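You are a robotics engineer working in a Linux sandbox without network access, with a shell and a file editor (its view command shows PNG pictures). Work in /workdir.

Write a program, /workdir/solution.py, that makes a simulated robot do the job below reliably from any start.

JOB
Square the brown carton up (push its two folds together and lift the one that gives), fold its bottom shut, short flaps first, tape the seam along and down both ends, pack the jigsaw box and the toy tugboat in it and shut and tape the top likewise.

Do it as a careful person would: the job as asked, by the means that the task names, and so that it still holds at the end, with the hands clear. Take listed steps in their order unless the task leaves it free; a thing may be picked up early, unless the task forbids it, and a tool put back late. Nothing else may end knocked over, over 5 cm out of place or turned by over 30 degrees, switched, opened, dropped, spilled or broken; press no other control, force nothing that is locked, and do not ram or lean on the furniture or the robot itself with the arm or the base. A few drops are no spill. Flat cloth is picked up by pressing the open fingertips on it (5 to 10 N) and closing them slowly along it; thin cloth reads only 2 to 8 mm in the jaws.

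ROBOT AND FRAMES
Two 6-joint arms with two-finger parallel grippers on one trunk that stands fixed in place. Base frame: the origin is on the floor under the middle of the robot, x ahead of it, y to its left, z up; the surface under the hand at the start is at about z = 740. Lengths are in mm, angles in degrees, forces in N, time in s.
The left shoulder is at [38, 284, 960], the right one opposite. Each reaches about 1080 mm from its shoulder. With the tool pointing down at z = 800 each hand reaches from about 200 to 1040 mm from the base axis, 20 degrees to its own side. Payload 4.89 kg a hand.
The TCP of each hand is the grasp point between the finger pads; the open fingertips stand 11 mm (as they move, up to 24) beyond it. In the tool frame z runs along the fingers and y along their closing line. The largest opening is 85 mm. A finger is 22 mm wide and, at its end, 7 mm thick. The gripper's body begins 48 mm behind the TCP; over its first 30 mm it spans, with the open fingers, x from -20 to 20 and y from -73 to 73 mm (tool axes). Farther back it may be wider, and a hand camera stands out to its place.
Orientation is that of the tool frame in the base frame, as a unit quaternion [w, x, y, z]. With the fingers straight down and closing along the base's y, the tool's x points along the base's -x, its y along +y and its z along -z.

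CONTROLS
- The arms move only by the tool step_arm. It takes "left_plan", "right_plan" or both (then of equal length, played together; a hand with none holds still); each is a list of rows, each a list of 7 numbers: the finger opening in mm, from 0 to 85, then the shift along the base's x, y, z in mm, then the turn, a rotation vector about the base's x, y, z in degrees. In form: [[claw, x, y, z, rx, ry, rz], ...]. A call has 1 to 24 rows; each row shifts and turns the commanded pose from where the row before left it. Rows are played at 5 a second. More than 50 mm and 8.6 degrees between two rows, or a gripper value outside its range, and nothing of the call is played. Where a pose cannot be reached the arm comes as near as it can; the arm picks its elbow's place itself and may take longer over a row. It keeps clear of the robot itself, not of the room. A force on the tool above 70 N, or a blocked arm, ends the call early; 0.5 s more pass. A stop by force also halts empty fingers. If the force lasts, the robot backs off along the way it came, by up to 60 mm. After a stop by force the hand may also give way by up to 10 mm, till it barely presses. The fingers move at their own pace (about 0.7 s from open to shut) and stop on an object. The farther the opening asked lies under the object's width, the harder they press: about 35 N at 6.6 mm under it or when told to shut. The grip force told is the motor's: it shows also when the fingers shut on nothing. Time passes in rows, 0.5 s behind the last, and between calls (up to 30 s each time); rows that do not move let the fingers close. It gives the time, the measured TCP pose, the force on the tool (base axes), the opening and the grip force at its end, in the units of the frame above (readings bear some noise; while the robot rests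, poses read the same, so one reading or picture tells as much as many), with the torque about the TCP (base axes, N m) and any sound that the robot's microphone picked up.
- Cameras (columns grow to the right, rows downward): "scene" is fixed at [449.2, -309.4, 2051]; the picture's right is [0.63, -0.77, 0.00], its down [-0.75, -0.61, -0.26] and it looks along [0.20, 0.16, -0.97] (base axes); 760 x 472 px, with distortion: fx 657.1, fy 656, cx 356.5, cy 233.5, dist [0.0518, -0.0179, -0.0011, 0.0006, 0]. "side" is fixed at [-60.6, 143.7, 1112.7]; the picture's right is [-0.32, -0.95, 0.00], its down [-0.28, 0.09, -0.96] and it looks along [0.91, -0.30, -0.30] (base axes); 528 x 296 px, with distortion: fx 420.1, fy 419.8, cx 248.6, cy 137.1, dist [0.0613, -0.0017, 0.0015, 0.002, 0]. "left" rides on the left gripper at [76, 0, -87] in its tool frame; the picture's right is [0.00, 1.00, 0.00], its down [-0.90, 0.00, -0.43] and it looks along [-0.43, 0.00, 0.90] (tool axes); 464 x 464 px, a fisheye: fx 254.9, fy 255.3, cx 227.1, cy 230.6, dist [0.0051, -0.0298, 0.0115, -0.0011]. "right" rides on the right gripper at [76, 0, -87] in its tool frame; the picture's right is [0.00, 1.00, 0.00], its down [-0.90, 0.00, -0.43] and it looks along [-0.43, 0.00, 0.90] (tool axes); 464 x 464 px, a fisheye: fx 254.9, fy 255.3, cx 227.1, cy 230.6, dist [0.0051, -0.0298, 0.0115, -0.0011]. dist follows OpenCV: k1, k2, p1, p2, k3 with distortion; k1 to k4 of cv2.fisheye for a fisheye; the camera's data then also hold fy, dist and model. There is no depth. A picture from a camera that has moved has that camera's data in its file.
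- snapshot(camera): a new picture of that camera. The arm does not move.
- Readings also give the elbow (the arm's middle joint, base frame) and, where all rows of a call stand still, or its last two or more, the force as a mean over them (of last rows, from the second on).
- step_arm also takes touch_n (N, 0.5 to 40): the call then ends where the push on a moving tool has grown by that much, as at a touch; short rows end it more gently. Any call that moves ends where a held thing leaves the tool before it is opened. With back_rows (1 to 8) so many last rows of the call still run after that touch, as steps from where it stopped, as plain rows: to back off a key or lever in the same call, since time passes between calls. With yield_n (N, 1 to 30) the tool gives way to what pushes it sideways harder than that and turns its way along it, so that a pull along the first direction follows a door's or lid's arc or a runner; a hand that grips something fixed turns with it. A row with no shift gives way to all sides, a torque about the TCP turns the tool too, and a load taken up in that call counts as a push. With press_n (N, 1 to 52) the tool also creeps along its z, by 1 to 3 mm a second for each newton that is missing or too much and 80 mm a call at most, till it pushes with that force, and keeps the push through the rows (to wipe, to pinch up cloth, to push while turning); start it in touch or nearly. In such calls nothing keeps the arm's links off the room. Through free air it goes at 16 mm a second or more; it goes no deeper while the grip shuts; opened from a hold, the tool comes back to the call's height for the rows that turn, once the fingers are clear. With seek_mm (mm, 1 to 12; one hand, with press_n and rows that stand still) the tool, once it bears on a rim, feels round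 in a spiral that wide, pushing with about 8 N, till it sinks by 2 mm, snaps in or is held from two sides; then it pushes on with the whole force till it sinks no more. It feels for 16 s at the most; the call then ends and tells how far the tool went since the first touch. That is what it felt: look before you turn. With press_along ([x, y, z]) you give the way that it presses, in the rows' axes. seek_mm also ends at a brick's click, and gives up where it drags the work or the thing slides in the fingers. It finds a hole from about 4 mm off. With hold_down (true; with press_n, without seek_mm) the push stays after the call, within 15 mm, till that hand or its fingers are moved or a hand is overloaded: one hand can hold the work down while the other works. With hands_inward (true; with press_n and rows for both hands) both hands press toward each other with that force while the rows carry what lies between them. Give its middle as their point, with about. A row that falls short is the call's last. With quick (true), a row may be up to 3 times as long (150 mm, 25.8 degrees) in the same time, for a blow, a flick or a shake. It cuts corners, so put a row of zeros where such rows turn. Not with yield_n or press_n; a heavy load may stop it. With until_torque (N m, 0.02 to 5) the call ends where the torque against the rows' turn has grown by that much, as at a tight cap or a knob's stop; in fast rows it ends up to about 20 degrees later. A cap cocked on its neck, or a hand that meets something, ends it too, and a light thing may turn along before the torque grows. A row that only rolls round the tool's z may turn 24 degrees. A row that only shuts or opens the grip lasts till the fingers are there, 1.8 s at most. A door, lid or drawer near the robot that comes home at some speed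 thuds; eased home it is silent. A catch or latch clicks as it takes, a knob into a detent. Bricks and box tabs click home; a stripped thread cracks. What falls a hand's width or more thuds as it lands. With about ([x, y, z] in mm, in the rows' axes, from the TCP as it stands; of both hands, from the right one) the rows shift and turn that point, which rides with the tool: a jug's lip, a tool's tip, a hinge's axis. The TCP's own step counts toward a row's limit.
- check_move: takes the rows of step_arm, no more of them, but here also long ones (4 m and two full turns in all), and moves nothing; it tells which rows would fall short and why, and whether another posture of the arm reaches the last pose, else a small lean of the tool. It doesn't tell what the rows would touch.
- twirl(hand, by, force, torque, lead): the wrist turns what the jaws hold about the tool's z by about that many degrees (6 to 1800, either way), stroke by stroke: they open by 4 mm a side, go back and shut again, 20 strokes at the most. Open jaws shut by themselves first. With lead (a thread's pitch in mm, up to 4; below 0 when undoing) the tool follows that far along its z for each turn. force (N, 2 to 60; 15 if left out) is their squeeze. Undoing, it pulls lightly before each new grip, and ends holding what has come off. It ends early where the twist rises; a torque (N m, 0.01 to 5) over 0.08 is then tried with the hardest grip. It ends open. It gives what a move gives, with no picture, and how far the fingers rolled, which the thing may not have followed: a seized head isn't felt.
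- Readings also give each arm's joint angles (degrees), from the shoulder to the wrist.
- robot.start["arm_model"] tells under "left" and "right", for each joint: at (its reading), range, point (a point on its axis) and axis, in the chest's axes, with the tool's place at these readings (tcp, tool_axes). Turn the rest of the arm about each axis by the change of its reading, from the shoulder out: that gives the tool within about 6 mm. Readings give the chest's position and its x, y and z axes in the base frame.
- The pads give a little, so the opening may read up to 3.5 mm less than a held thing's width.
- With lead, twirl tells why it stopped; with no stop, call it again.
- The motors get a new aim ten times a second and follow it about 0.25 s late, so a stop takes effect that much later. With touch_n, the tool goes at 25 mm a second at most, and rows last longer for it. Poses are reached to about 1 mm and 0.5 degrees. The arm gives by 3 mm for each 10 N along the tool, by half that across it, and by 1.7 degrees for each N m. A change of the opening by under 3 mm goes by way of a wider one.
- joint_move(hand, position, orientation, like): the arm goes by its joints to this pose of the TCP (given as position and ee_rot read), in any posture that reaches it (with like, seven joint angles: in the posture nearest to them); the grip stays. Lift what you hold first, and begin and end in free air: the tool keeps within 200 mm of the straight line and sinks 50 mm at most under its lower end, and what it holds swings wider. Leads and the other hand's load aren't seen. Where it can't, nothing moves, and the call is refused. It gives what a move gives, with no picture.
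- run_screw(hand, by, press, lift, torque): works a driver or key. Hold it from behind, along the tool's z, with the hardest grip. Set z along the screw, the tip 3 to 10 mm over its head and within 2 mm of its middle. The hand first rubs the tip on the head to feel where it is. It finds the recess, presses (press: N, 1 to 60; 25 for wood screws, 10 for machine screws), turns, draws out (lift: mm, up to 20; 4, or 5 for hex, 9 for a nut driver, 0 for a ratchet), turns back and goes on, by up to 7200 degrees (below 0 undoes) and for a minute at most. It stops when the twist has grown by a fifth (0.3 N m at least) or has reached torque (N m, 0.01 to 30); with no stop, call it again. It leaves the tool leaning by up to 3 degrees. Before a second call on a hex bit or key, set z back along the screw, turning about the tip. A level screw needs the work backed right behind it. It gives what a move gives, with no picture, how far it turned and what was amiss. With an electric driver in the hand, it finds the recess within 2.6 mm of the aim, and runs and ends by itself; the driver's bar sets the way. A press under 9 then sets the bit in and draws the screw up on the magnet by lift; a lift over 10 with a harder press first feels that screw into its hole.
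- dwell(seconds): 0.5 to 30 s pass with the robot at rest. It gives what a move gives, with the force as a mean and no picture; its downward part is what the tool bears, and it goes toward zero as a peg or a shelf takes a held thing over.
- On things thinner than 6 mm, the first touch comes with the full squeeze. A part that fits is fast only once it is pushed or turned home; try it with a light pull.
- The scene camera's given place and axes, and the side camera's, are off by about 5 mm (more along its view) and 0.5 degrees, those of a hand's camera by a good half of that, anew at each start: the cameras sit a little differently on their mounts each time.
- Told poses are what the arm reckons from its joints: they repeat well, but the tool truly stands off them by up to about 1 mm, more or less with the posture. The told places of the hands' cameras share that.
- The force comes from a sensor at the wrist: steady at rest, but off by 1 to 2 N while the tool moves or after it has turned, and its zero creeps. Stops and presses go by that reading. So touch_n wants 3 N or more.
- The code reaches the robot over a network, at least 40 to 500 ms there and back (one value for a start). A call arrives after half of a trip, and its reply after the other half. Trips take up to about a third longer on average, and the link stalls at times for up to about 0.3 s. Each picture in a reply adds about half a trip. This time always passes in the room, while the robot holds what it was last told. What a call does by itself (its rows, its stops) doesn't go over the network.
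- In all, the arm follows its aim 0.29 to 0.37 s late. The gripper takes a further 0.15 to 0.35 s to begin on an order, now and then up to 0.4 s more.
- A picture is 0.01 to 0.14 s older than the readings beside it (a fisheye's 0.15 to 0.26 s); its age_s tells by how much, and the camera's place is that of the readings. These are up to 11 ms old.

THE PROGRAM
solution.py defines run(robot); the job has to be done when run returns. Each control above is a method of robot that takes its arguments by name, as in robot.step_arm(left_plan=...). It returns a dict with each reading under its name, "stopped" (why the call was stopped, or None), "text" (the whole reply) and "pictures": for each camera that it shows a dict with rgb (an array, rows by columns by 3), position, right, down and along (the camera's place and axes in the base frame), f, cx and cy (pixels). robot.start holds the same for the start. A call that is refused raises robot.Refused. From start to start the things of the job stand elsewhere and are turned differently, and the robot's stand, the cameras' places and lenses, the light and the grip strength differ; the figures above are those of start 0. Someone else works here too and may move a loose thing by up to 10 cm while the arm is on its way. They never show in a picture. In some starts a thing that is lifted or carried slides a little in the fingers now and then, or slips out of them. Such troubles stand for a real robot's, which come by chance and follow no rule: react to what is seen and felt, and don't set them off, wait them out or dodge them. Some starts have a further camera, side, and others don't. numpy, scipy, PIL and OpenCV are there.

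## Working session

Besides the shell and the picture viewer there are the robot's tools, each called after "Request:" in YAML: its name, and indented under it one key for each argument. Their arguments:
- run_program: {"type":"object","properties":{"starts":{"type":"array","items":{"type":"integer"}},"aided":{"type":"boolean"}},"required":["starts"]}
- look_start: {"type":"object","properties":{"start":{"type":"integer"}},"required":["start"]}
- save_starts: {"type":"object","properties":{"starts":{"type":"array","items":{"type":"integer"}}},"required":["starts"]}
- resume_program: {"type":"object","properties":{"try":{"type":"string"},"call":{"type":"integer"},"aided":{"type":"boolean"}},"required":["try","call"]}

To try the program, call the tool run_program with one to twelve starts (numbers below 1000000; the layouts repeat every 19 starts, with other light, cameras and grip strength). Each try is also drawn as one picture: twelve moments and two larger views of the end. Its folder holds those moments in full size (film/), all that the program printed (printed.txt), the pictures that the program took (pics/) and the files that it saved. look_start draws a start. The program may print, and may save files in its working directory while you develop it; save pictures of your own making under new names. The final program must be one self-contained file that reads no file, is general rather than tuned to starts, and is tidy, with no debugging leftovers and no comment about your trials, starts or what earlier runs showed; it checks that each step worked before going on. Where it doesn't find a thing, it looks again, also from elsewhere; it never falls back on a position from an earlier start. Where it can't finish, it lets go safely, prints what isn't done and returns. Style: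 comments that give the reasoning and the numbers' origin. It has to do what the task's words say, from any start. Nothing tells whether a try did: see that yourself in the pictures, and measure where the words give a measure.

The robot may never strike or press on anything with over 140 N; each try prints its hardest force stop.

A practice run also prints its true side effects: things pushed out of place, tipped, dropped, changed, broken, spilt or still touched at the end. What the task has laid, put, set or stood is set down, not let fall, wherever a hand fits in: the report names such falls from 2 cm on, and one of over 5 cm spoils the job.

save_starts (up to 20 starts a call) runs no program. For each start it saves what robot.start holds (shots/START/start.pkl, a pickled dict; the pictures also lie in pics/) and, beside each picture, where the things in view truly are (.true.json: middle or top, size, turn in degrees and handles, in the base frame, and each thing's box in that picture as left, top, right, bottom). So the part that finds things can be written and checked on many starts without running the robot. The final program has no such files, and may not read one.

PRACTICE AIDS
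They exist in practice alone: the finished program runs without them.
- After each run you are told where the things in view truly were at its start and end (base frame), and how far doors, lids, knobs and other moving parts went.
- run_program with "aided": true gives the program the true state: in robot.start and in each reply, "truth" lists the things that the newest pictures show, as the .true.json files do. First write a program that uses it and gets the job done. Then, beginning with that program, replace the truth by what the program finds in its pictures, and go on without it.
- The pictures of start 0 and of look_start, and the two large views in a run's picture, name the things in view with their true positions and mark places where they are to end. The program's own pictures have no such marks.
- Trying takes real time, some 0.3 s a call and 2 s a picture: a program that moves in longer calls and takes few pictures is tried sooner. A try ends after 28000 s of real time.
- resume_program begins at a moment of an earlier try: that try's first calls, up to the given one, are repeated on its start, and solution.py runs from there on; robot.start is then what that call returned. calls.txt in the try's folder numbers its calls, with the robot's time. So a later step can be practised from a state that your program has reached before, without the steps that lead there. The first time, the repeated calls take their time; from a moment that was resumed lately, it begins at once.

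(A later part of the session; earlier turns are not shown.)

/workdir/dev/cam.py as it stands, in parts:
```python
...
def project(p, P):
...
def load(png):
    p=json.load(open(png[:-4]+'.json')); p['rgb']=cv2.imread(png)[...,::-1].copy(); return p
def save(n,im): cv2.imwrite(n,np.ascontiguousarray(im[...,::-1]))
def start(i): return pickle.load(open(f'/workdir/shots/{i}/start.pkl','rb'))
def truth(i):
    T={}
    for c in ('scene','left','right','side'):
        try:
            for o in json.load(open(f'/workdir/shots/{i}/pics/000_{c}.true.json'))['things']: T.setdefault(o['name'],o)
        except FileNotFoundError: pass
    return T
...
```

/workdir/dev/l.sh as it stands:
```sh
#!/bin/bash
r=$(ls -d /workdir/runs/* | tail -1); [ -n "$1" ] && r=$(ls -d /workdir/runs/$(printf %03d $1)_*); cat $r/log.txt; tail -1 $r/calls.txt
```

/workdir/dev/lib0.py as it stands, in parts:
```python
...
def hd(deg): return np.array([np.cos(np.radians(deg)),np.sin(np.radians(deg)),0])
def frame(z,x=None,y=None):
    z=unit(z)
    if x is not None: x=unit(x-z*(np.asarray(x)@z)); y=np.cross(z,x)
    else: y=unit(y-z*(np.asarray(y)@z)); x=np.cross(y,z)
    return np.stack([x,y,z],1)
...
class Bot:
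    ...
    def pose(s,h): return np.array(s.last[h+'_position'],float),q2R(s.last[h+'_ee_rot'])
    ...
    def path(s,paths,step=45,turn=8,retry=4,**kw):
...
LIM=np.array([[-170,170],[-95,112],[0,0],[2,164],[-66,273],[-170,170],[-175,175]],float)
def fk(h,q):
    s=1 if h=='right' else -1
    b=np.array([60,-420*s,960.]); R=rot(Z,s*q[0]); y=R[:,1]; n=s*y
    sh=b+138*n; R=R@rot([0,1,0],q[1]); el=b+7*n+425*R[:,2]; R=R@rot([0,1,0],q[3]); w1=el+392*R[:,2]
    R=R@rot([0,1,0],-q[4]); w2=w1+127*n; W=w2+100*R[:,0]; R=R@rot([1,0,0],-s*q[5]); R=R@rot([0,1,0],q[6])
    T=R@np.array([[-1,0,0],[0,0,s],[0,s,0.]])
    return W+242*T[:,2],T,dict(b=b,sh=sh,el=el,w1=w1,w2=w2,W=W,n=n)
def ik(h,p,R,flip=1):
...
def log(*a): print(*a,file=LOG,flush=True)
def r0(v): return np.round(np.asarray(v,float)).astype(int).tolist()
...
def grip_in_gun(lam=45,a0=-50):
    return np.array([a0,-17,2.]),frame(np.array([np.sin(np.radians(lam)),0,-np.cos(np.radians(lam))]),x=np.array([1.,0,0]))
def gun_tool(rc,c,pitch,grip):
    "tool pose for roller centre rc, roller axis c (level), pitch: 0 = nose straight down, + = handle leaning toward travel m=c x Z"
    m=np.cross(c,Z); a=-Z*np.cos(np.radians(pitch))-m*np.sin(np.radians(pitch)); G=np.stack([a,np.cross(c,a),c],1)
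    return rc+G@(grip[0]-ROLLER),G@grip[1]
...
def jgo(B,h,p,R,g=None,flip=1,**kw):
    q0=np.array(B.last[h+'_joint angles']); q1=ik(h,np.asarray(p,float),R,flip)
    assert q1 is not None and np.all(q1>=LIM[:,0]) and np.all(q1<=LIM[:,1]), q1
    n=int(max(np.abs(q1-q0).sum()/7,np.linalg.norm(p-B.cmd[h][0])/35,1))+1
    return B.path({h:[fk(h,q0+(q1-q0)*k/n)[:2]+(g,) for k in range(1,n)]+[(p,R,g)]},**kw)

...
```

View /workdir/pics/a.png

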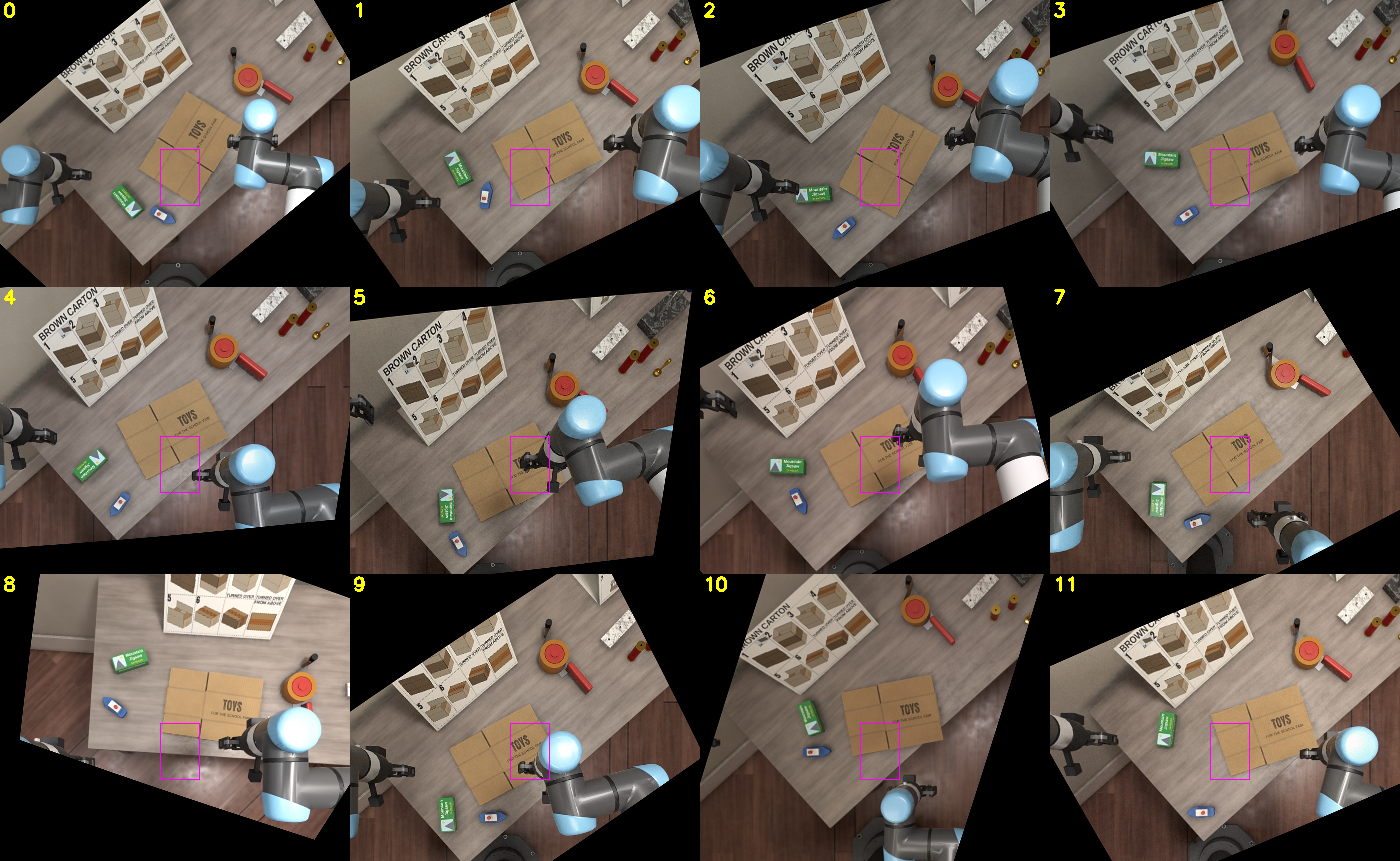

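View /workdir/pics/b.png

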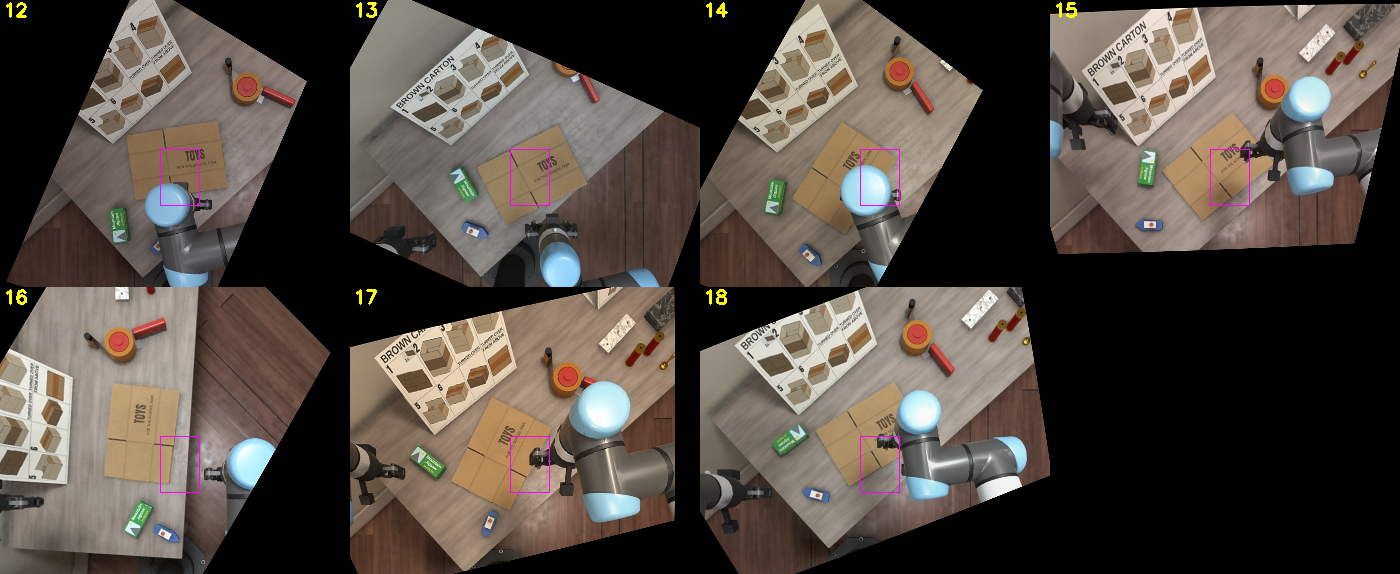

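```bash
cd /workdir/dev; cat > e20.py <<'E'
import pickle
def probe(B,h,p,R,out,tag):
    q0=np.array(B.last[h+'_joint angles']); q1=ik(h,p,R)
    if q1 is None or np.any(q1<LIM[:,0]+3) or np.any(q1>LIM[:,1]-3) or not 15<q1[5]<165: return False
    ks=np.r_[np.linspace(0,.6,7)[1:],np.linspace(.6,1,19)[1:]]; Q=[q0+(q1-q0)*k for k in ks]; P=[B.pose(h)]+[fk(h,q)[:2] for q in Q]
    rows=[[60.]+list(map(float,b[0]-a[0]))+list(map(float,Rot.from_matrix(b[1]@a[1].T).as_rotvec(degrees=True))) for a,b in zip(P,P[1:])]
    try: r=B.r.check_move(**{h+'_plan':rows})
    except B.r.Refused as e: log('refused',e); return False
    o='left' if h=='right' else 'right'
    out.append((tag,h,Q,B.last[o+'_joint angles'],r['text'])); 
    if len(out)<4: log({k:v for k,v in r.items()})
    return True
def run(robot):
    B=Bot(robot); rs=np.random.RandomState(0); out=[]
    def rndR(m):
        z=-Z+hd(rs.uniform(0,360))*np.tan(np.radians(rs.uniform(0,m))); return frame(z,x=hd(rs.uniform(0,360)))
    jgo(B,'left',np.array([500,650,1150.]),frame(-Z,x=hd(180)),60); jgo(B,'right',np.array([700,-300,1100.]),frame(-Z,x=hd(180)),60)
    n=0
    while n<130: n+=probe(B,'right',np.array([rs.uniform(200,600),rs.uniform(-450,150),rs.uniform(780,1150)]),rndR(65),out,'body')
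    for pl,Rl in ((np.array([600,50,950.]),frame(-Z,x=hd(90))),(np.array([600,0,950.]),frame(-Z-hd(90)*.5+hd(0)*.3,x=hd(180)))):
        jgo(B,'left',pl,Rl,60); n=0
        while n<70: n+=probe(B,'right',pl+[rs.uniform(-120,120),rs.uniform(-150,50),rs.uniform(-60,120)],rndR(55),out,'arm')
    pickle.dump(out,open('probe.pkl','wb'))
E
cat lib0.py e20.py > ../solution.py
```

```text
(no output)
```

Request:
run_program:
  starts: [2]

```text
start 2: the simulator could not run this start; take another
```

```bash
cd /workdir/dev; ./l.sh | cut -c1-1200; ls /workdir/runs/034*
```

```text
log.txt
pics
printed.txt
solution.pytail: cannot open '/workdir/runs/034_start2/calls.txt' for reading: No such file or directory
```

```bash
cd /workdir/dev
cat > wd.py <<'E'
import threading as _th, os as _os
def _watchdog(s):
    t=_th.Timer(s,lambda:_os._exit(3)); t.daemon=True; t.start()
E
python3 - <<'E'
s=open('e20.py').read()
s=s.replace("np.any(q1<LIM[:,0]+3) or np.any(q1>LIM[:,1]-3)","np.any(q1<LIM[:,0]) or np.any(q1>LIM[:,1])")
s=s.replace("    while n<130: n+=","    for _ in range(170): n+=").replace("        while n<70: n+=","        for _ in range(80): n+=")
s=s.replace("    B=Bot(robot); rs=","    _watchdog(400); B=Bot(robot); rs=")
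open('e20.py','w').write(s)
E
grep -n "while\|range(170\|range(80\|watchdog" e20.py; cat wd.py lib0.py e20.py > ../solution.py; python3 -m py_compile ../solution.py; ps aux --sort=-%cpu | head -4
```

```text
14:    _watchdog(400); B=Bot(robot); rs=np.random.RandomState(0); out=[]
19:    for _ in range(170): n+=probe(B,'right',np.array([rs.uniform(200,600),rs.uniform(-450,150),rs.uniform(780,1150)]),rndR(65),out,'body')
22:        for _ in range(80): n+=probe(B,'right',pl+[rs.uniform(-120,120),rs.uniform(-150,50),rs.uniform(-60,120)],rndR(55),out,'arm')
USER       PID %CPU %MEM    VSZ   RSS TTY      STAT START   TIME COMMAND
root         1  0.1  0.3  65408 12828 ?        S<Ll Dec22   1:18 /process_api --firecracker-init --addr 0.0.0.0:2024 --max-ws-buffer-size 32768 --block-local-connections --log-vsock-port 5002 --control-vsock-port 5001 --listen-vsock-port 2024 --tcp-readiness-only --auth-required
root      4351  0.1  0.0      0     0 ?        I    08:20   0:00 [kdamond.0]
```

Request:
run_program:
  starts: [2]

```text
start 2: the program ran to its end; ended at 50 s after 314 calls; force stops 0; side effects: none; picture: runs/035_start2/film.png
truly, at the start (base frame, mm): brown carton middle [639.0, -128.0, 742.0], turned -29.0 degrees; jigsaw box middle [569.0, 128.0, 760.0], turned -85.0 degrees; brown carton inside top [615.0, -171.0, 818.0], turned -29.0 degrees; toy tugboat middle [438.0, 15.0, 763.0], turned 132.0 degrees; brown carton back bottom flap middle [724.0, -283.0, 751.0], turned to 0.0 degrees (shut 90.0, open 0.0); brown carton left top flap middle [651.0, -32.0, 748.0], turned to 0.0 degrees (shut 90.0, open 0.0); brown carton front bottom flap middle [593.0, -210.0, 742.0], turned to 0.0 degrees (shut 90.0, open 0.0); brown carton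 back wall middle [770.0, -200.0, 751.0], turned to 178.0 degrees (shut 90.0, open 0.0); brown carton front top flap middle [684.0, -46.0, 742.0], turned to 0.0 degrees (shut 90.0, open 0.0); brown carton left bottom flap middle [564.0, -190.0, 748.0], turned to 0.0 degrees (shut 90.0, open 0.0); brown carton left wall middle [608.0, -111.0, 748.0], turned to 2.0 degrees (shut 90.0, open 0.0); red tape gun middle [961.0, -420.0, 769.0], turned 59.0 degrees; brown carton back top flap middle [815.0, -118.0, 751.0], turned to 0.0 degrees (shut 90.0, open 0.0)
truly, at the end (base frame, mm): brown carton middle [639.0, -128.0, 742.0], turned -29.0 degrees; jigsaw box middle [569.0, 128.0, 760.0], turned -85.0 degrees; brown carton inside top [615.0, -171.0, 818.0], turned -29.0 degrees; toy tugboat middle [438.0, 15.0, 763.0], turned 132.0 degrees; brown carton left top flap middle [651.0, -32.0, 748.0], turned to 0.0 degrees (shut 90.0, open 0.0); brown carton front top flap middle [684.0, -46.0, 742.0], turned to 0.0 degrees (shut 90.0, open 0.0); brown carton left wall middle [608.0, -111.0, 748.0], turned to 2.0 degrees (shut 90.0, open 0.0); brown carton left bottom flap middle [564.0, -190.0, 748.0], turned to 0.0 degrees (shut 90.0, open 0.0); brown carton front bottom flap middle [593.0, -210.0, 742.0], turned to 0.0 degrees (shut 90.0, open 0.0); brown carton back top flap middle [815.0, -118.0, 751.0], turned to 0.0 degrees (shut 90.0, open 0.0); brown carton back wall middle [770.0, -200.0, 751.0], turned to 178.0 degrees (shut 90.0, open 0.0); brown carton back bottom flap middle [724.0, -283.0, 751.0], turned to 0.0 degrees (shut 90.0, open 0.0); leaflet middle [986.0, 53.0, 873.0], turned -48.0 degrees; red tape gun middle [961.0, -420.0, 769.0], turned 59.0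 degrees
truly, parts that move: brown carton back bottom flap turns from 90 (shut) to 0 (open) degrees: 0 at the start, 0 to 0 on the way, 0 at the end; brown carton left top flap turns from 90 (shut) to 0 (open) degrees: 0 at the start, 0 to 0 on the way, 0 at the end; brown carton front bottom flap turns from 90 (shut) to 0 (open) degrees: 0 at the start, 0 to 0 on the way, 0 at the end; brown carton back wall turns from 90 (shut) to 0 (open) degrees: 178 at the start, 178 to 178 on the way, 178 at the end; brown carton front top flap turns from 90 (shut) to 0 (open) degrees: 0 at the start, 0 to 0 on the way, 0 at the end; brown carton left bottom flap turns from 90 (shut) to 0 (open) degrees: 0 at the start, 0 to 0 on the way, 0 at the end; brown carton left wall turns from 90 (shut) to 0 (open) degrees: 2 at the start, 2 to 2 on the way, 2 at the end; brown carton back top flap turns from 90 (shut) to 0 (open) degrees: 0 at the start, 0 to 0 on the way, 0 at the end
```

```bash
cd /workdir/dev; ./l.sh | cut -c1-900; ls /workdir/runs/035*
```

```text
{'stopped': None, 'text': 'every row is in reach', 'every row is in reach': '', 'pictures': {}}
{'stopped': None, 'text': 'every row is in reach', 'every row is in reach': '', 'pictures': {}}
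{'stopped': None, 'text': 'every row is in reach', 'every row is in reach': '', 'pictures': {}}
314 50.4 s check_move
calls.txt
film
film.png
log.txt
pics
printed.txt
probe.pkl
solution.py
```

```bash
cd /workdir/dev; cat > t.py <<'E'
import pickle,re,collections
from lib0 import *
out=pickle.load(open('/workdir/runs/035_start2/probe.pkl','rb'))
cn=collections.Counter(re.sub(r'[-\d.]+','#',o[4])[:130] for o in out)
for k,v in cn.most_common(14): print(v,k)
print([o[4] for o in out if 'body' in o[4]][0]); print([o[4] for o in out if 'other' in o[4]][0])
E
timeout 60 python3 t.py
```

```text
244 every row is in reach
6 right hand would fall short: row #, #, # (row #: the arm would meet the other arm; short by # mm and # degrees; no clear posture r
5 right hand would fall short: row #, #, #, #, #, #, #, #, #, #, #, #, #, #, #, #, #, #, # (row #: the arm would meet the other arm;
5 right hand would fall short: row #, #, #, #, #, #, #, #, #, #, # (row #: the arm would meet the other arm; short by # mm and # deg
4 right hand would fall short: row #, #, #, #, #, #, #, #, #, #, #, #, #, # (row #: the arm would meet the other arm; short by # mm 
4 right hand would fall short: row #, #, #, #, #, #, #, #, # (row #: the arm would meet the other arm; short by # mm and # degrees; 
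4 right hand would fall short: row #, #, #, #, #, #, #, #, #, #, #, #, #, #, # (row #: the arm would meet the other arm; short by # 
4 right hand would fall short: row #, #, #, # (row #: the arm would meet the other arm; short by # mm and # degrees; no clear postur
4 right hand would fall short: row #, #, #, #, #, #, #, #, #, #, #, # (row #: the arm would meet the other arm; short by # mm and # 
3 right hand would fall short: row #, #, #, #, #, #, #, #, #, # (row #: the arm would meet the other arm; short by # mm and # degree
3 right hand would fall short: row #, #, #, #, # (row #: the arm would meet the other arm; short by # mm and # degrees; no clear pos
3 right hand would fall short: row #, #, #, #, #, # (row #: the arm would meet the other arm; short by # mm and # degrees; no clear 
3 right hand would fall short: row #, #, #, #, #, #, # (row #: the arm would meet the other arm; short by # mm and # degrees; no cle
2 right hand would fall short: row #, # (row #: the arm would meet the robot's body; short by # mm and # degrees; no clear posture r
right hand would fall short: row 20, 21, 22, 23, 24 (row 20: the arm would meet the robot's body; short by 8.0 mm and 1.0 degrees; no clear posture reaches the last pose from here; it does with the tool turned by [-28.0, 6.0, 11.0] degrees about the base axes)
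right hand would fall short: row 22, 23, 24 (row 22: the arm would meet the other arm; short by 8.0 mm and 2.0 degrees; no clear posture reaches the last pose from here; it does with the tool turned by [0.0, 11.0, -10.0] degrees about the base axes)
```

```bash
cd /workdir/dev; cat > t.py <<'E'
import pickle,re,collections
from lib0 import *
out=pickle.load(open('/workdir/runs/035_start2/probe.pkl','rb'))
def caps(h,q):
    p,R,k=fk(h,q); n=k['n']; z=R[:,2]; x=R[:,0]; y=R[:,1]
    up=k['el']+131*n
    return dict(upper=(k['sh'],up,55),elbow=(up,k['el'],55),fore=(k['el'],k['w1'],42),w1=(k['w1'],k['w2'],42),w2=(k['w2'],k['W'],42),
      hand=(k['W'],p-z*140,45),palm=(p-z*140,p-z*100,45),knuck=(p-z*62-y*50,p-z*62+y*50,22),cam=(p-z*110+x*40,p-z*95+x*76,22),tips=(p-y*30,p+y*30,15),f=(p-z*30-y*40,p-z*30+y*40,15))
def sd(a,b,c,d):
    t=np.linspace(0,1,25)[:,None]; P=a+(b-a)*t; e=d-c; s=np.clip((P-c)@e/(e@e),0,1)[:,None]; return np.linalg.norm(P-c-s*e,axis=1).min()
def clr(A,Bc): return min((sd(a[0],a[1],b[0],b[1])-a[2]-b[2],i,j) for i,a in A.items() for j,b in Bc.items())
okmin=[]
for tag,h,Q,qo,t in out:
    m=re.search(r'\(row (\d+): ([^;]*)',t); O=caps('left',np.array(qo))
    if m and 'other' in m.group(2):
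        k=int(m.group(1))-1; a=clr(caps(h,Q[k-1]),O); b=clr(caps(h,Q[k]),O); print('A %.0f>%.0f %s-%s'%(a[0],b[0],b[1],b[2]),end=' | ')
    elif not m and tag=='arm': okmin.append(round(clr(caps(h,Q[-1]),O)[0]))
print(); print(sorted(okmin)[:20])
for tag,h,Q,qo,t in out:
    m=re.search(r'\(row (\d+): ([^;]*)',t)
    if m and 'other' not in m.group(2):
        k=int(m.group(1))-1; p,R,L=fk(h,Q[k]); print(m.group(2)[-14:],r0(Q[k]),'p',r0(p),'W',r0(L['W']),'w2',r0(L['w2']),'w1',r0(L['w1']))
ok=[(fk(h,Q[-1]),Q[-1]) for tag,h,Q,qo,t in out if tag=='body' and 'every' in t]
ok.sort(key=lambda f:min(f[0][2]['W'][0],f[0][2]['w2'][0]))
for (p,R,L),q in ok[:8]: print('ok',r0(q),r0(p),r0(L['W']),r0(L['w2']),r0(L['w1']))
q,Q=gun_tool(np.array([484,-116,874.]),-hd(90),48,grip_in_gun()); qq=ik('right',q,Q); L=fk('right',qq)[2]; print(r0(qq),r0(q),r0(L['W']),r0(L['w2']),r0(L['w1']))
E
timeout 100 python3 t.py
```

```text
A 15>-2 hand-upper | A -7>-10 hand-w2 | A 3>4 knuck-palm | A -8>-12 hand-w2 | A -6>-16 cam-hand | A 22>-18 hand-hand | A 27>-12 cam-hand | A -8>-16 w2-hand | A -4>-13 hand-hand | A -34>-40 cam-palm | A 6>1 hand-hand | A 1>-6 hand-hand | A -6>-6 knuck-knuck | A -5>-9 hand-hand | A -14>-22 palm-palm | A -1>-7 cam-hand | A -25>-32 knuck-palm | A 27>-22 hand-hand | A -4>-13 w2-hand | A -8>-14 hand-hand | A -1>-10 hand-hand | A -11>-14 cam-hand | A -20>-22 knuck-palm | A -37>-41 cam-palm | A 1>-9 palm-hand | A -3>-10 hand-hand | A 5>-5 hand-hand | A 4>-5 hand-hand | A -0>-10 hand-hand | A -4>-13 cam-palm | A 18>8 w2-hand | A -32>-34 cam-palm | A -7>-16 hand-hand | A -26>-28 cam-hand | A -60>-61 cam-palm | A 34>-13 hand-hand | A -6>-13 hand-hand | A 15>6 w2-hand | A 2>-5 hand-hand | A -17>-15 knuck-palm | A 22>-14 hand-hand | A -6>-14 hand-hand | A -25>-28 palm-hand | A -23>-26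 tips-palm | A -42>-46 knuck-hand | A -9>-19 hand-hand | A -16>-23 knuck-hand | A -12>-18 cam-hand | A -5>-14 knuck-palm | A -27>-33 palm-knuck | A -19>-22 knuck-knuck | A -33>-33 palm-palm | A -43>-51 knuck-palm | A -27>-34 hand-knuck | A -26>-32 palm-knuck | A -1>-5 knuck-f | A -9>-13 cam-hand | A -50>-54 palm-palm | A -37>-37 palm-knuck | 
[-38, -37, -37, -36, -35, -32, -31, -30, -29, -28, -27, -24, -22, -19, -15, -15, -12, -10, -9, -8]
e robot's body [-42, -46, 0, 130, 50, 73, -31] p [226, -294, 1050] W [272, -431, 1244] w2 [210, -375, 1299] w1 [125, -469, 1299]
e robot's body [-69, -50, 0, 130, 55, 82, -89] p [236, -407, 1043] W [239, -513, 1260] w2 [207, -429, 1302] w1 [88, -474, 1302]
e robot's body [-12, 8, 0, 161, 175, 65, -162] p [354, -240, 787] W [313, -335, 1005] w2 [216, -315, 996] w1 [190, -440, 996]
e robot's body [-4, -23, 0, 160, 145, 89, -46] p [299, -299, 836] W [269, -301, 1076] w2 [170, -294, 1063] w1 [160, -420, 1063]
e robot's body [-70, -54, 0, 141, 69, 63, -1] p [317, -410, 997] W [235, -509, 1202] w2 [202, -419, 1232] w1 [83, -463, 1232]
e robot's body [-31, -63, 0, 143, 60, 60, -123] p [216, -216, 991] W [217, -358, 1187] w2 [137, -310, 1222] w1 [72, -419, 1222]
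ok [43, -37, 0, 156, 171, 131, -103] [293, -241, 1082] [78, -221, 1191] [34, -262, 1112] [120, -356, 1112]
ok [75, 18, 0, 88, 86, 130, 62] [224, 95, 1054] [90, 195, 1229] [65, 104, 1261] [188, 70, 1261]
ok [62, 14, 0, 139, 158, 124, 93] [247, -66, 833] [120, -20, 1034] [74, -108, 1025] [186, -167, 1025]
ok [28, -39, 0, 122, 93, 105, 86] [256, -235, 1127] [188, -199, 1356] [102, -246, 1338] [162, -358, 1338]
ok [39, -30, 0, 136, 111, 125, 121] [282, -245, 1030] [180, -149, 1228] [103, -212, 1219] [184, -310, 1219]
ok [65, 26, 0, 123, 157, 134, 165] [309, 29, 849] [147, 79, 1021] [104, -11, 1007] [219, -65, 1007]
ok [36, -21, 0, 146, 175, 138, 79] [378, -248, 1106] [172, -174, 1210] [120, -212, 1134] [194, -315, 1134]
ok [61, 41, 0, 125, 226, 110, 126] [319, 145, 872] [151, 14, 987] [126, -30, 900] [237, -93, 900]
[-1, -23, 0, 159, 184, 44, -91] [364, -118, 1027] [237, -289, 1142] [169, -288, 1068] [167, -415, 1068]
```

```bash
cd /workdir/dev
cat > t.py <<'E'
from cam import *
def hd(d): return np.array([np.cos(np.radians(d)),np.sin(np.radians(d)),0])
def col(p,P):
    uv=project(p,np.array(P,float)); x,y=int(uv[0]),int(uv[1]); h,w=p['rgb'].shape[:2]
    if not(3<x<w-3 and 3<y<h-3): return np.ones(3)
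    return np.median(p['rgb'][y-2:y+3,x-2:x+3].reshape(-1,3),0)+1
def lc(c): return np.array([np.log(c[0]/c[1]),np.log(c[1]/c[2])])
for i in range(19):
    S=start(i); p=S['pictures']['scene']; T=truth(i); c=T['brown carton']; u=hd(c['yaw']); v=hd(c['yaw']+90); C=np.array(c['centre'])
    t=col(p,C-u*40+v*165); k=col(p,C-u*50+v*95); j=T['jigsaw box']; b=T['toy tugboat']
    im=p['rgb'].reshape(-1,3)[::7].astype(float)+1; L=np.stack([np.log(im[:,0]/im[:,1]),np.log(im[:,1]/im[:,2])],1); L=L[(im.min(1)>70)&(im.max(1)<245)]
    m=np.median(L,0)
    for _ in range(8): m=L[np.linalg.norm(L-m,axis=1)<.08].mean(0)
    print(i,t,np.round(lc(t),2),'mode',np.round(m,2),'card',k,np.round(lc(k)-m,2),list(S['pictures'])[3:],S['chest position'],[n for n in T if 'carton' not in n and n not in('jigsaw box','toy tugboat')],T.get('leaflet',{}).get('centre'))
print(start(2)['pictures']['left'].keys())
E
timeout 100 python3 t.py
```

```text
0 [133. 120. 110.] [0.1  0.09] mode [0.08 0.08] card [162. 132.  94.] [0.12 0.26] ['side'] [0.0, 0.1, 959.9] ['red tape gun'] None
1 [142. 129. 116.] [0.1  0.11] mode [0.08 0.1 ] card [165. 134.  94.] [0.13 0.26] ['side'] [-0.0, -0.1, 960.0] ['red tape gun'] None
2 [110. 101.  93.] [0.09 0.08] mode [0.07 0.08] card [145. 119.  83.] [0.13 0.28] ['side'] [0.1, 0.1, 959.9] ['red tape gun'] None
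3 [125. 117. 108.] [0.07 0.08] mode [0.07 0.07] card [149. 123.  88.] [0.13 0.26] ['side'] [0.1, -0.1, 959.9] ['leaflet'] [1036.0, 53.0, 873.0]
4 [140. 129. 121.] [0.08 0.06] mode [0.07 0.06] card [166. 138. 100.] [0.11 0.26] ['side'] [-0.1, 0.1, 960.1] [] None
5 [127. 115. 103.] [0.1  0.11] mode [0.09 0.1 ] card [155. 127.  88.] [0.11 0.27] ['side'] [0.1, -0.1, 960.1] ['leaflet'] [937.0, 202.0, 873.0]
6 [147. 129. 118.] [0.13 0.09] mode [0.12 0.09] card [167. 132.  92.] [0.11 0.27] ['side'] [0.0, -0.1, 960.0] ['leaflet'] [936.0, 153.0, 873.0]
7 [143. 130. 118.] [0.1 0.1] mode [0.08 0.1 ] card [171. 138.  97.] [0.13 0.25] ['side'] [-0.0, 0.0, 960.0] ['leaflet'] [986.0, 103.0, 873.0]
8 [184. 167. 154.] [0.1  0.08] mode [0.1  0.08] card [203. 165. 119.] [0.11 0.24] ['side'] [0.0, -0.1, 960.2] [] None
9 [138. 123. 111.] [0.12 0.1 ] mode [0.1 0.1] card [169. 135.  94.] [0.12 0.27] ['side'] [-0.2, -0.2, 960.1] [] None
10 [131. 114. 102.] [0.14 0.11] mode [0.13 0.11] card [144. 111.  76.] [0.13 0.27] ['side'] [0.1, 0.1, 960.0] [] None
11 [180. 162. 146.] [0.11 0.1 ] mode [0.11 0.1 ] card [188. 151. 106.] [0.11 0.25] ['side'] [0.2, 0.0, 959.8] [] None
12 [117. 105. 100.] [0.11 0.05] mode [0.09 0.04] card [134. 107.  78.] [0.13 0.27] ['side'] [0.1, 0.1, 959.9] [] None
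13 [125. 121. 117.] [0.03 0.03] mode [0.02 0.05] card [149. 128.  95.] [0.13 0.25] ['side'] [0.0, 0.1, 960.1] [] None
14 [132. 118. 102.] [0.11 0.15] mode [0.09 0.13] card [155. 125.  84.] [0.12 0.27] ['side'] [0.2, -0.0, 960.1] [] None
15 [148. 131. 121.] [0.12 0.08] mode [0.11 0.08] card [181. 144. 102.] [0.12 0.27] ['side'] [0.1, 0.1, 960.0] ['leaflet'] [986.0, 153.0, 873.0]
16 [155. 146. 137.] [0.06 0.06] mode [0.05 0.06] card [185. 157. 115.] [0.11 0.25] ['side'] [0.0, -0.0, 959.9] ['leaflet'] [766.0, 416.0, 873.0]
17 [151. 129. 109.] [0.16 0.17] mode [0.15 0.17] card [186. 142.  92.] [0.12 0.26] ['side'] [0.1, -0.1, 960.1] [] None
18 [136. 126. 115.] [0.08 0.09] mode [0.06 0.08] card [175. 146. 105.] [0.13 0.25] ['side'] [-0.0, -0.0, 959.9] [] None
dict_keys(['position', 'right', 'down', 'along', 'f', 'cx', 'cy', 'fy', 'dist', 'model', 'age_s', 'rgb'])
```

```bash
cd /workdir/dev; cat > t2.py <<'E'
from cam import *
L=[]
for i,c in ((2,'scene'),(10,'scene'),(2,'side'),(5,'left'),(7,'right'),(17,'right')):
    im=start(i)['pictures'][c]['rgb']; im=cv2.resize(im,(int(im.shape[1]*230/im.shape[0]),230),interpolation=cv2.INTER_AREA); f=cv2.GaussianBlur(im.astype(np.float32),(0,0),.7)+3
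    a=np.log(f[...,0]/f[...,1]); b=np.log(f[...,1]/f[...,2]); g=lambda x:np.dstack([np.clip(128+x*250,0,255)]*3).astype(np.uint8)
    L.append(np.vstack([im,g(a),g(b)]))
save('/workdir/pics/a.png',np.hstack([L[0],L[2],L[3],L[4],L[5]]))
E
timeout 100 python3 t2.py
```

```text
(no output)
```

View /workdir/pics/a.png

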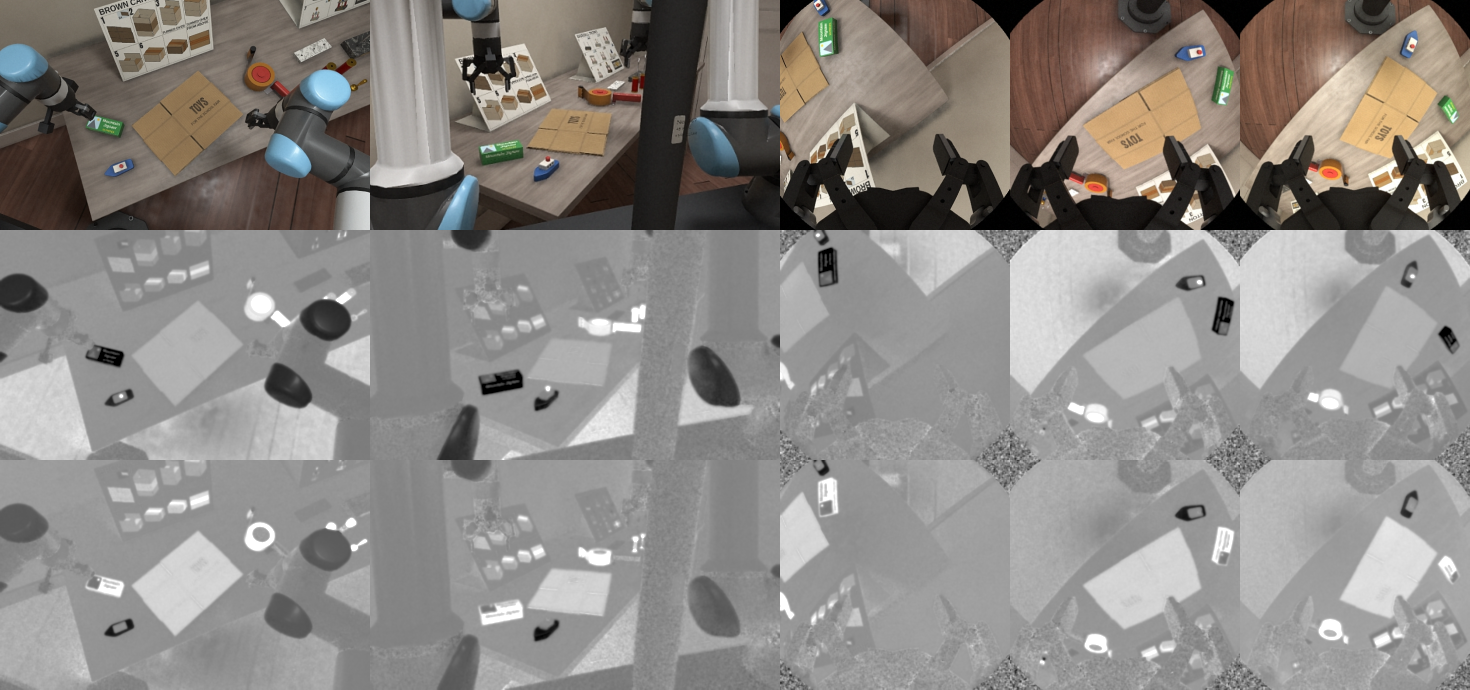

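```bash
mkdir -p /workdir/src; cd /workdir/src; cat > p1_geom.py <<'E'
"""Square up a flat carton, shut and tape its bottom, pack two toys, shut and tape its top.

Lengths are in mm, angles in degrees, forces in N, all in the robot's base frame. The sizes of the
carton, the toys, the tape gun and the leaflet are those of the things themselves; where they lie
is always taken from the cameras.
"""
import re
from collections import namedtuple
from itertools import product

import cv2
import numpy as np
from scipy.spatial.transform import Rotation

UP = np.array([0.0, 0.0, 1.0])
TABLE = 740.0
HANDS = ('left', 'right')
OTHER = {'left': 'right', 'right': 'left'}


class Failed(Exception):
    """A step could not be done; the message says which."""


# ---------------------------------------------------------------- geometry

def sind(deg):
    return np.sin(np.radians(deg))


def cosd(deg):
    return np.cos(np.radians(deg))


def wrap(deg, period=360):
    return (deg + period / 2) % period - period / 2


def norm(v):
    return float(np.sqrt(np.dot(v, v)))


def unit(v):
    return np.asarray(v, float) / norm(v)


def cross(a, b):
    """Same as np.cross for two vectors, but many times faster, which the planner needs."""
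    return np.array([a[1] * b[2] - a[2] * b[1], a[2] * b[0] - a[0] * b[2], a[0] * b[1] - a[1] * b[0]])


def heading(deg):
    return np.array([cosd(deg), sind(deg), 0.0])


def rot(axis, deg):
    x, y, z = unit(axis)
    k = np.array([[0, -z, y], [z, 0, -x], [-y, x, 0]])
    return np.eye(3) + sind(deg) * k + (1 - cosd(deg)) * k @ k


def frame(z, x):
    """Axes (as columns) with the given z and an x as near as can be to the given one."""
    z = unit(z)
    x = unit(x - z * (x @ z))
    return np.array([x, cross(z, x), z]).T


class Place(namedtuple('Place', 'x y yaw')):
    """Where a thing is on the table. Its own axes are u (along yaw), v (to the left of u) and up."""

    @property
    def u(self):
        return heading(self.yaw)

    @property
    def v(self):
        return heading(self.yaw + 90)

    def at(self, u=0.0, v=0.0, z=TABLE):
        return np.array([self.x, self.y, z]) + u * self.u + v * self.v

    def points(self, local):
        """Base coordinates of points given as (u, v, height over the table)."""
        return self.at() + np.asarray(local, float) @ rot(UP, self.yaw).T

    def moved(self, u=0.0, v=0.0, turn=0.0):
        return Place(*self.at(u, v)[:2], self.yaw + turn)

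    def distance(self, other):
        return norm(self.at() - other.at())


class Aim(namedtuple('Aim', 'p R gap')):
    """A pose of the TCP with a finger opening."""

    def plus(self, shift):
        return self._replace(p=self.p + shift)

    def back(self, mm):
        return self.plus(-mm * self.R[:, 2])

    def opened(self, gap):
        return self._replace(gap=gap)


def cuboid(u, v, z):
    """Corners of a block that spans the three given ranges."""
    return np.array(list(product(u, v, z)), float)


def both(half):
    return -half, half


# ---------------------------------------------------------------- the arms

# Link lengths as robot.start["arm_model"] gives them. The joints are, in order: base, shoulder,
# elbow and the wrist's pitch, yaw and roll. The elbow is kept under 155, beyond which the wrist
# meets its own upper arm, and the wrist's yaw away from 0 and 180, where the wrist locks.
UPPER_ARM, FOREARM, WRIST_TO_TCP = 425.0, 392.0, 242.0
JOINT_MIN = np.array([-170, -95, 2, -66, 10, -175])
JOINT_MAX = np.array([170, 112, 157, 273, 170, 175])
HAND_CAMERA = np.array([76.0, 0.0, -87.0])
FINGER_HALF_WIDTH = 10.5


def tip_reach(gap):
    """How far the fingertips stand beyond the TCP; they move forward as they close."""
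    return np.interp(gap, [0, 25, 60, 85], [24, 22, 18.5, 11])


def arm_base(hand):
    side = 1 if hand == 'right' else -1
    return side, np.array([60.0, -420.0 * side, 960.0])


def forward(hand, q):
    """TCP position, tool axes and the arm's joints (shoulder to wrist centre) for joint angles q."""
    side, base = arm_base(hand)
    out, left = heading(side * q[0]), heading(side * q[0] + 90)
    inward = side * left
    pitch = q[1] + q[2] - q[3]
    upper = UPPER_ARM * (out * sind(q[1]) + UP * cosd(q[1]))
    elbow = base + 7 * inward + upper
    wrist1 = elbow + FOREARM * (out * sind(q[1] + q[2]) + UP * cosd(q[1] + q[2]))
    wrist2 = wrist1 + 127 * inward
    link = out * cosd(pitch) - UP * sind(pitch)
    z = inward * cosd(q[4]) - cross(link, left) * sind(q[4])
    x = -link * cosd(q[5]) + side * cross(link, z) * sind(q[5])
    wrist = wrist2 + 100 * link
    shoulder = base + 138 * inward
    chain = np.array([shoulder, shoulder + upper, elbow, wrist1, wrist2, wrist])
    return wrist + WRIST_TO_TCP * z, np.array([x, cross(z, x), z]).T, chain


def inverse(hand, aim):
    """Joint angles for a pose, in the elbow-up posture that the arms start in; None if too far."""
    side, base = arm_base(hand)
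    x, z = aim.R[:, 0], aim.R[:, 2]
    d = aim.p - WRIST_TO_TCP * z - base
    radius = np.hypot(d[0], d[1])
    if radius < 140:
        return None
    swing = np.degrees(np.arctan2(d[1], d[0]) - side * np.arcsin(134 / radius))
    out, left = heading(swing), heading(swing + 90)
    link = unit(cross(z, left) + 1e-9)
    far, high = (d - 100 * link) @ out, (d - 100 * link)[2]
    bend = (far ** 2 + high ** 2 - UPPER_ARM ** 2 - FOREARM ** 2) / (2 * UPPER_ARM * FOREARM)
    if abs(bend) > 1:
        return None
    elbow = np.degrees(np.arccos(bend))
    shoulder = np.degrees(np.arctan2(far, high)
                          - np.arctan2(FOREARM * sind(elbow), UPPER_ARM + FOREARM * bend))
    pitch = np.degrees(np.arctan2(-link[2], link @ out))
    return np.array([side * swing, shoulder, elbow, wrap(shoulder + elbow - pitch - 104) + 104,
                     np.degrees(np.arccos(np.clip(side * z @ left, -1, 1))),
                     np.degrees(np.arctan2(side * x @ cross(link, z), -x @ link))])


def joint_room(q):
    """How far the joints are from their ends and the arm from full stretch, as a length."""
    span = np.sqrt(UPPER_ARM ** 2 + FOREARM ** 2 + 2 * UPPER_ARM * FOREARM * cosd(q[2]))
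    return min(3 * np.minimum(q - JOINT_MIN, JOINT_MAX - q).min(), 1.5 * (UPPER_ARM + FOREARM - span - 3))


# The arm as a row of balls: (place along the chain of joints, radius) ...
ARM_BALLS = np.array([(0, 62), (.2, 56), (.4, 56), (.6, 56), (.8, 56), (1, 60), (2, 60), (2.2, 46),
                      (2.4, 44), (2.6, 44), (2.8, 44), (3, 48), (3.5, 44), (4, 46), (4.5, 44), (5, 46)])
ARM_WEIGHTS = np.maximum(0, 1 - np.abs(ARM_BALLS[:, :1] - np.arange(6)))
# ... and the hand likewise (tool x, y, z, radius): its body, its camera and its knuckles.
HAND_BALLS = np.array([(0, 0, -200, 48), (0, 0, -160, 50), (0, 0, -122, 50), (50, 0, -104, 22),
                       (75, 0, -94, 22), (0, -52, -64, 21), (0, 0, -66, 22), (0, 52, -64, 21)], float)
UPPER, LOWER, OUTER = slice(0, 5), slice(7, None), slice(13, None)
FIRST_FINGER = len(ARM_BALLS) + len(HAND_BALLS)
NO_LOAD = np.zeros((0, 4))


def balls(hand, q, gap, load=NO_LOAD):
    """The arm as balls (x, y, z, radius), ending with the fingers and with what they carry."""
    p, R, chain = forward(hand, q)
    fingers = [(0, s * (gap / 2 + out), z, r) for s in (-1, 1)
               for out, z, r in ((4, tip_reach(gap) - 8, 9), (8, -8, 12), (17, -32, 14))]
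    tool = np.vstack([HAND_BALLS, fingers, load])
    return np.vstack([np.column_stack([ARM_WEIGHTS @ chain, ARM_BALLS[:, 1]]),
                      np.column_stack([p + tool[:, :3] @ R.T, tool[:, 3]])])


def apart(a, b):
    """The least distance between two sets of balls."""
    d = a[:, None, :3] - b[None, :, :3]
    return (np.sqrt((d * d).sum(2)) - a[:, None, 3] - b[None, :, 3]).min()


class Room:
    """What stands on the table, as upright blocks, and the table's edges."""

    def __init__(self):
        self.blocks = {}
        self.edges = []     # (inward normal, offset): normal . point - offset is > 0 on the table

    def put(self, name, place, *blocks):
        """Enter a thing; each block is a set of corners in the thing's own frame."""
        self.blocks[name] = [(place.points((b.min(0) + b.max(0)) / 2), rot(UP, place.yaw), np.ptp(b, axis=0) / 2)
                             for b in blocks]

    def remove(self, name):
        self.blocks.pop(name, None)

    def gap(self, points, radii=0.0, ignore=()):
        """The least distance from these points (or balls) to any thing."""
        least = 1e3
        for name, blocks in self.blocks.items():
            if name not in ignore:
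                for centre, axes, half in blocks:
                    d = np.maximum(np.abs((points - centre) @ axes) - half, 0)
                    least = min(least, (np.sqrt((d * d).sum(1)) - radii).min())
        return least

    def inside(self, points):
        """How far the outermost of these points is inside the table's edges."""
        return min([(points @ normal - offset).min() for normal, offset in self.edges], default=1e3)

    def clearance(self, arm, ignore=(), at_work=False):
        """An arm's distance to the table, the things, its own upper arm and the robot's column.

        At work the fingers and their load are meant to come down to the table.
        """
        lower = arm[LOWER]
        high = arm[LOWER.start:FIRST_FINGER] if at_work else lower
        return min((high[:, 2] - high[:, 3]).min() - TABLE,
                   self.gap(lower[:, :3], lower[:, 3], ignore),
                   apart(arm[OUTER], arm[UPPER]),
                   (np.hypot(lower[:, 0], lower[:, 1]) - lower[:, 3]).min() - 45)

    def margin(self, steps, ignore=('carton',), loads=None, floor=-1e3):
        """The least room, of any kind, along a list of steps ({hand: Aim}); under 0 it can't be done.

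        Gives up as soon as the result is known to be under floor.
        """
        least, joints, arms = 1e3, {}, {}
        for step in steps:
            for hand, aim in step.items():
                q = inverse(hand, aim)
                if q is None or abs(q[5] - joints.get(hand, q)[5]) > 150:     # the roll can't wrap round
                    return -1e3
                joints[hand] = q
                arms[hand] = balls(hand, q, aim.gap, (loads or {}).get(hand, NO_LOAD))
                least = min(least, joint_room(q), self.clearance(arms[hand], ignore, at_work=True))
            if len(arms) == 2:
                least = min(least, apart(arms['left'], arms['right']) + 5)
            if least < floor:
                break
        return least

    def best(self, options, steps_of, enough=25, floor=-1e3, **kw):
        """(margin, option) for the first option with enough room, else for the one with the most."""
        top = (floor, None)
        for option in options:
            margin = self.margin(steps_of(option), floor=top[0], **kw)
            if margin > top[0]:
                top = (margin, option)
            if margin >= enough:
                break
        return top
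E
cat > /workdir/dev/t.py <<'E'
import sys; sys.path.insert(0,'/workdir/src')
import numpy as np, lib0, time
from p1_geom import *
rs=np.random.RandomState(0); e=0; e2=0
for h in HANDS:
    for _ in range(200):
        q=rs.uniform([-60,-40,20,0,20,-170],[60,60,150,200,160,170]); p,R,ch=forward(h,q); p0,R0,_=lib0.fk(h,np.insert(q,2,0))
        e=max(e,np.abs(p-p0).max(),np.abs(R-R0).max()); q2=inverse(h,Aim(p,R,0))
        if q2 is not None and (ch[-1]-arm_base(h)[1])@heading(arm_base(h)[0]*q[0])>60: e2=max(e2,np.abs(q2-q).max())
print(e,e2)
room=Room(); room.put('a',Place(900,0,10),cuboid(both(100),both(50),(0,100)))
a=Aim(np.array([600,100,900.]),frame(-UP,heading(90)),50); b=Aim(np.array([600,-200,900.]),frame(-UP,heading(-90)),50)
t=time.time()
for _ in range(200): m=room.margin([{'left':a,'right':b}])
print(m,(time.time()-t)/200)
E
cd /workdir/dev; timeout 100 python3 t.py
```

```text
6.821210263296962e-13 3.2310576614236197e-07
157.9302769753451 0.00034200549125671385
```

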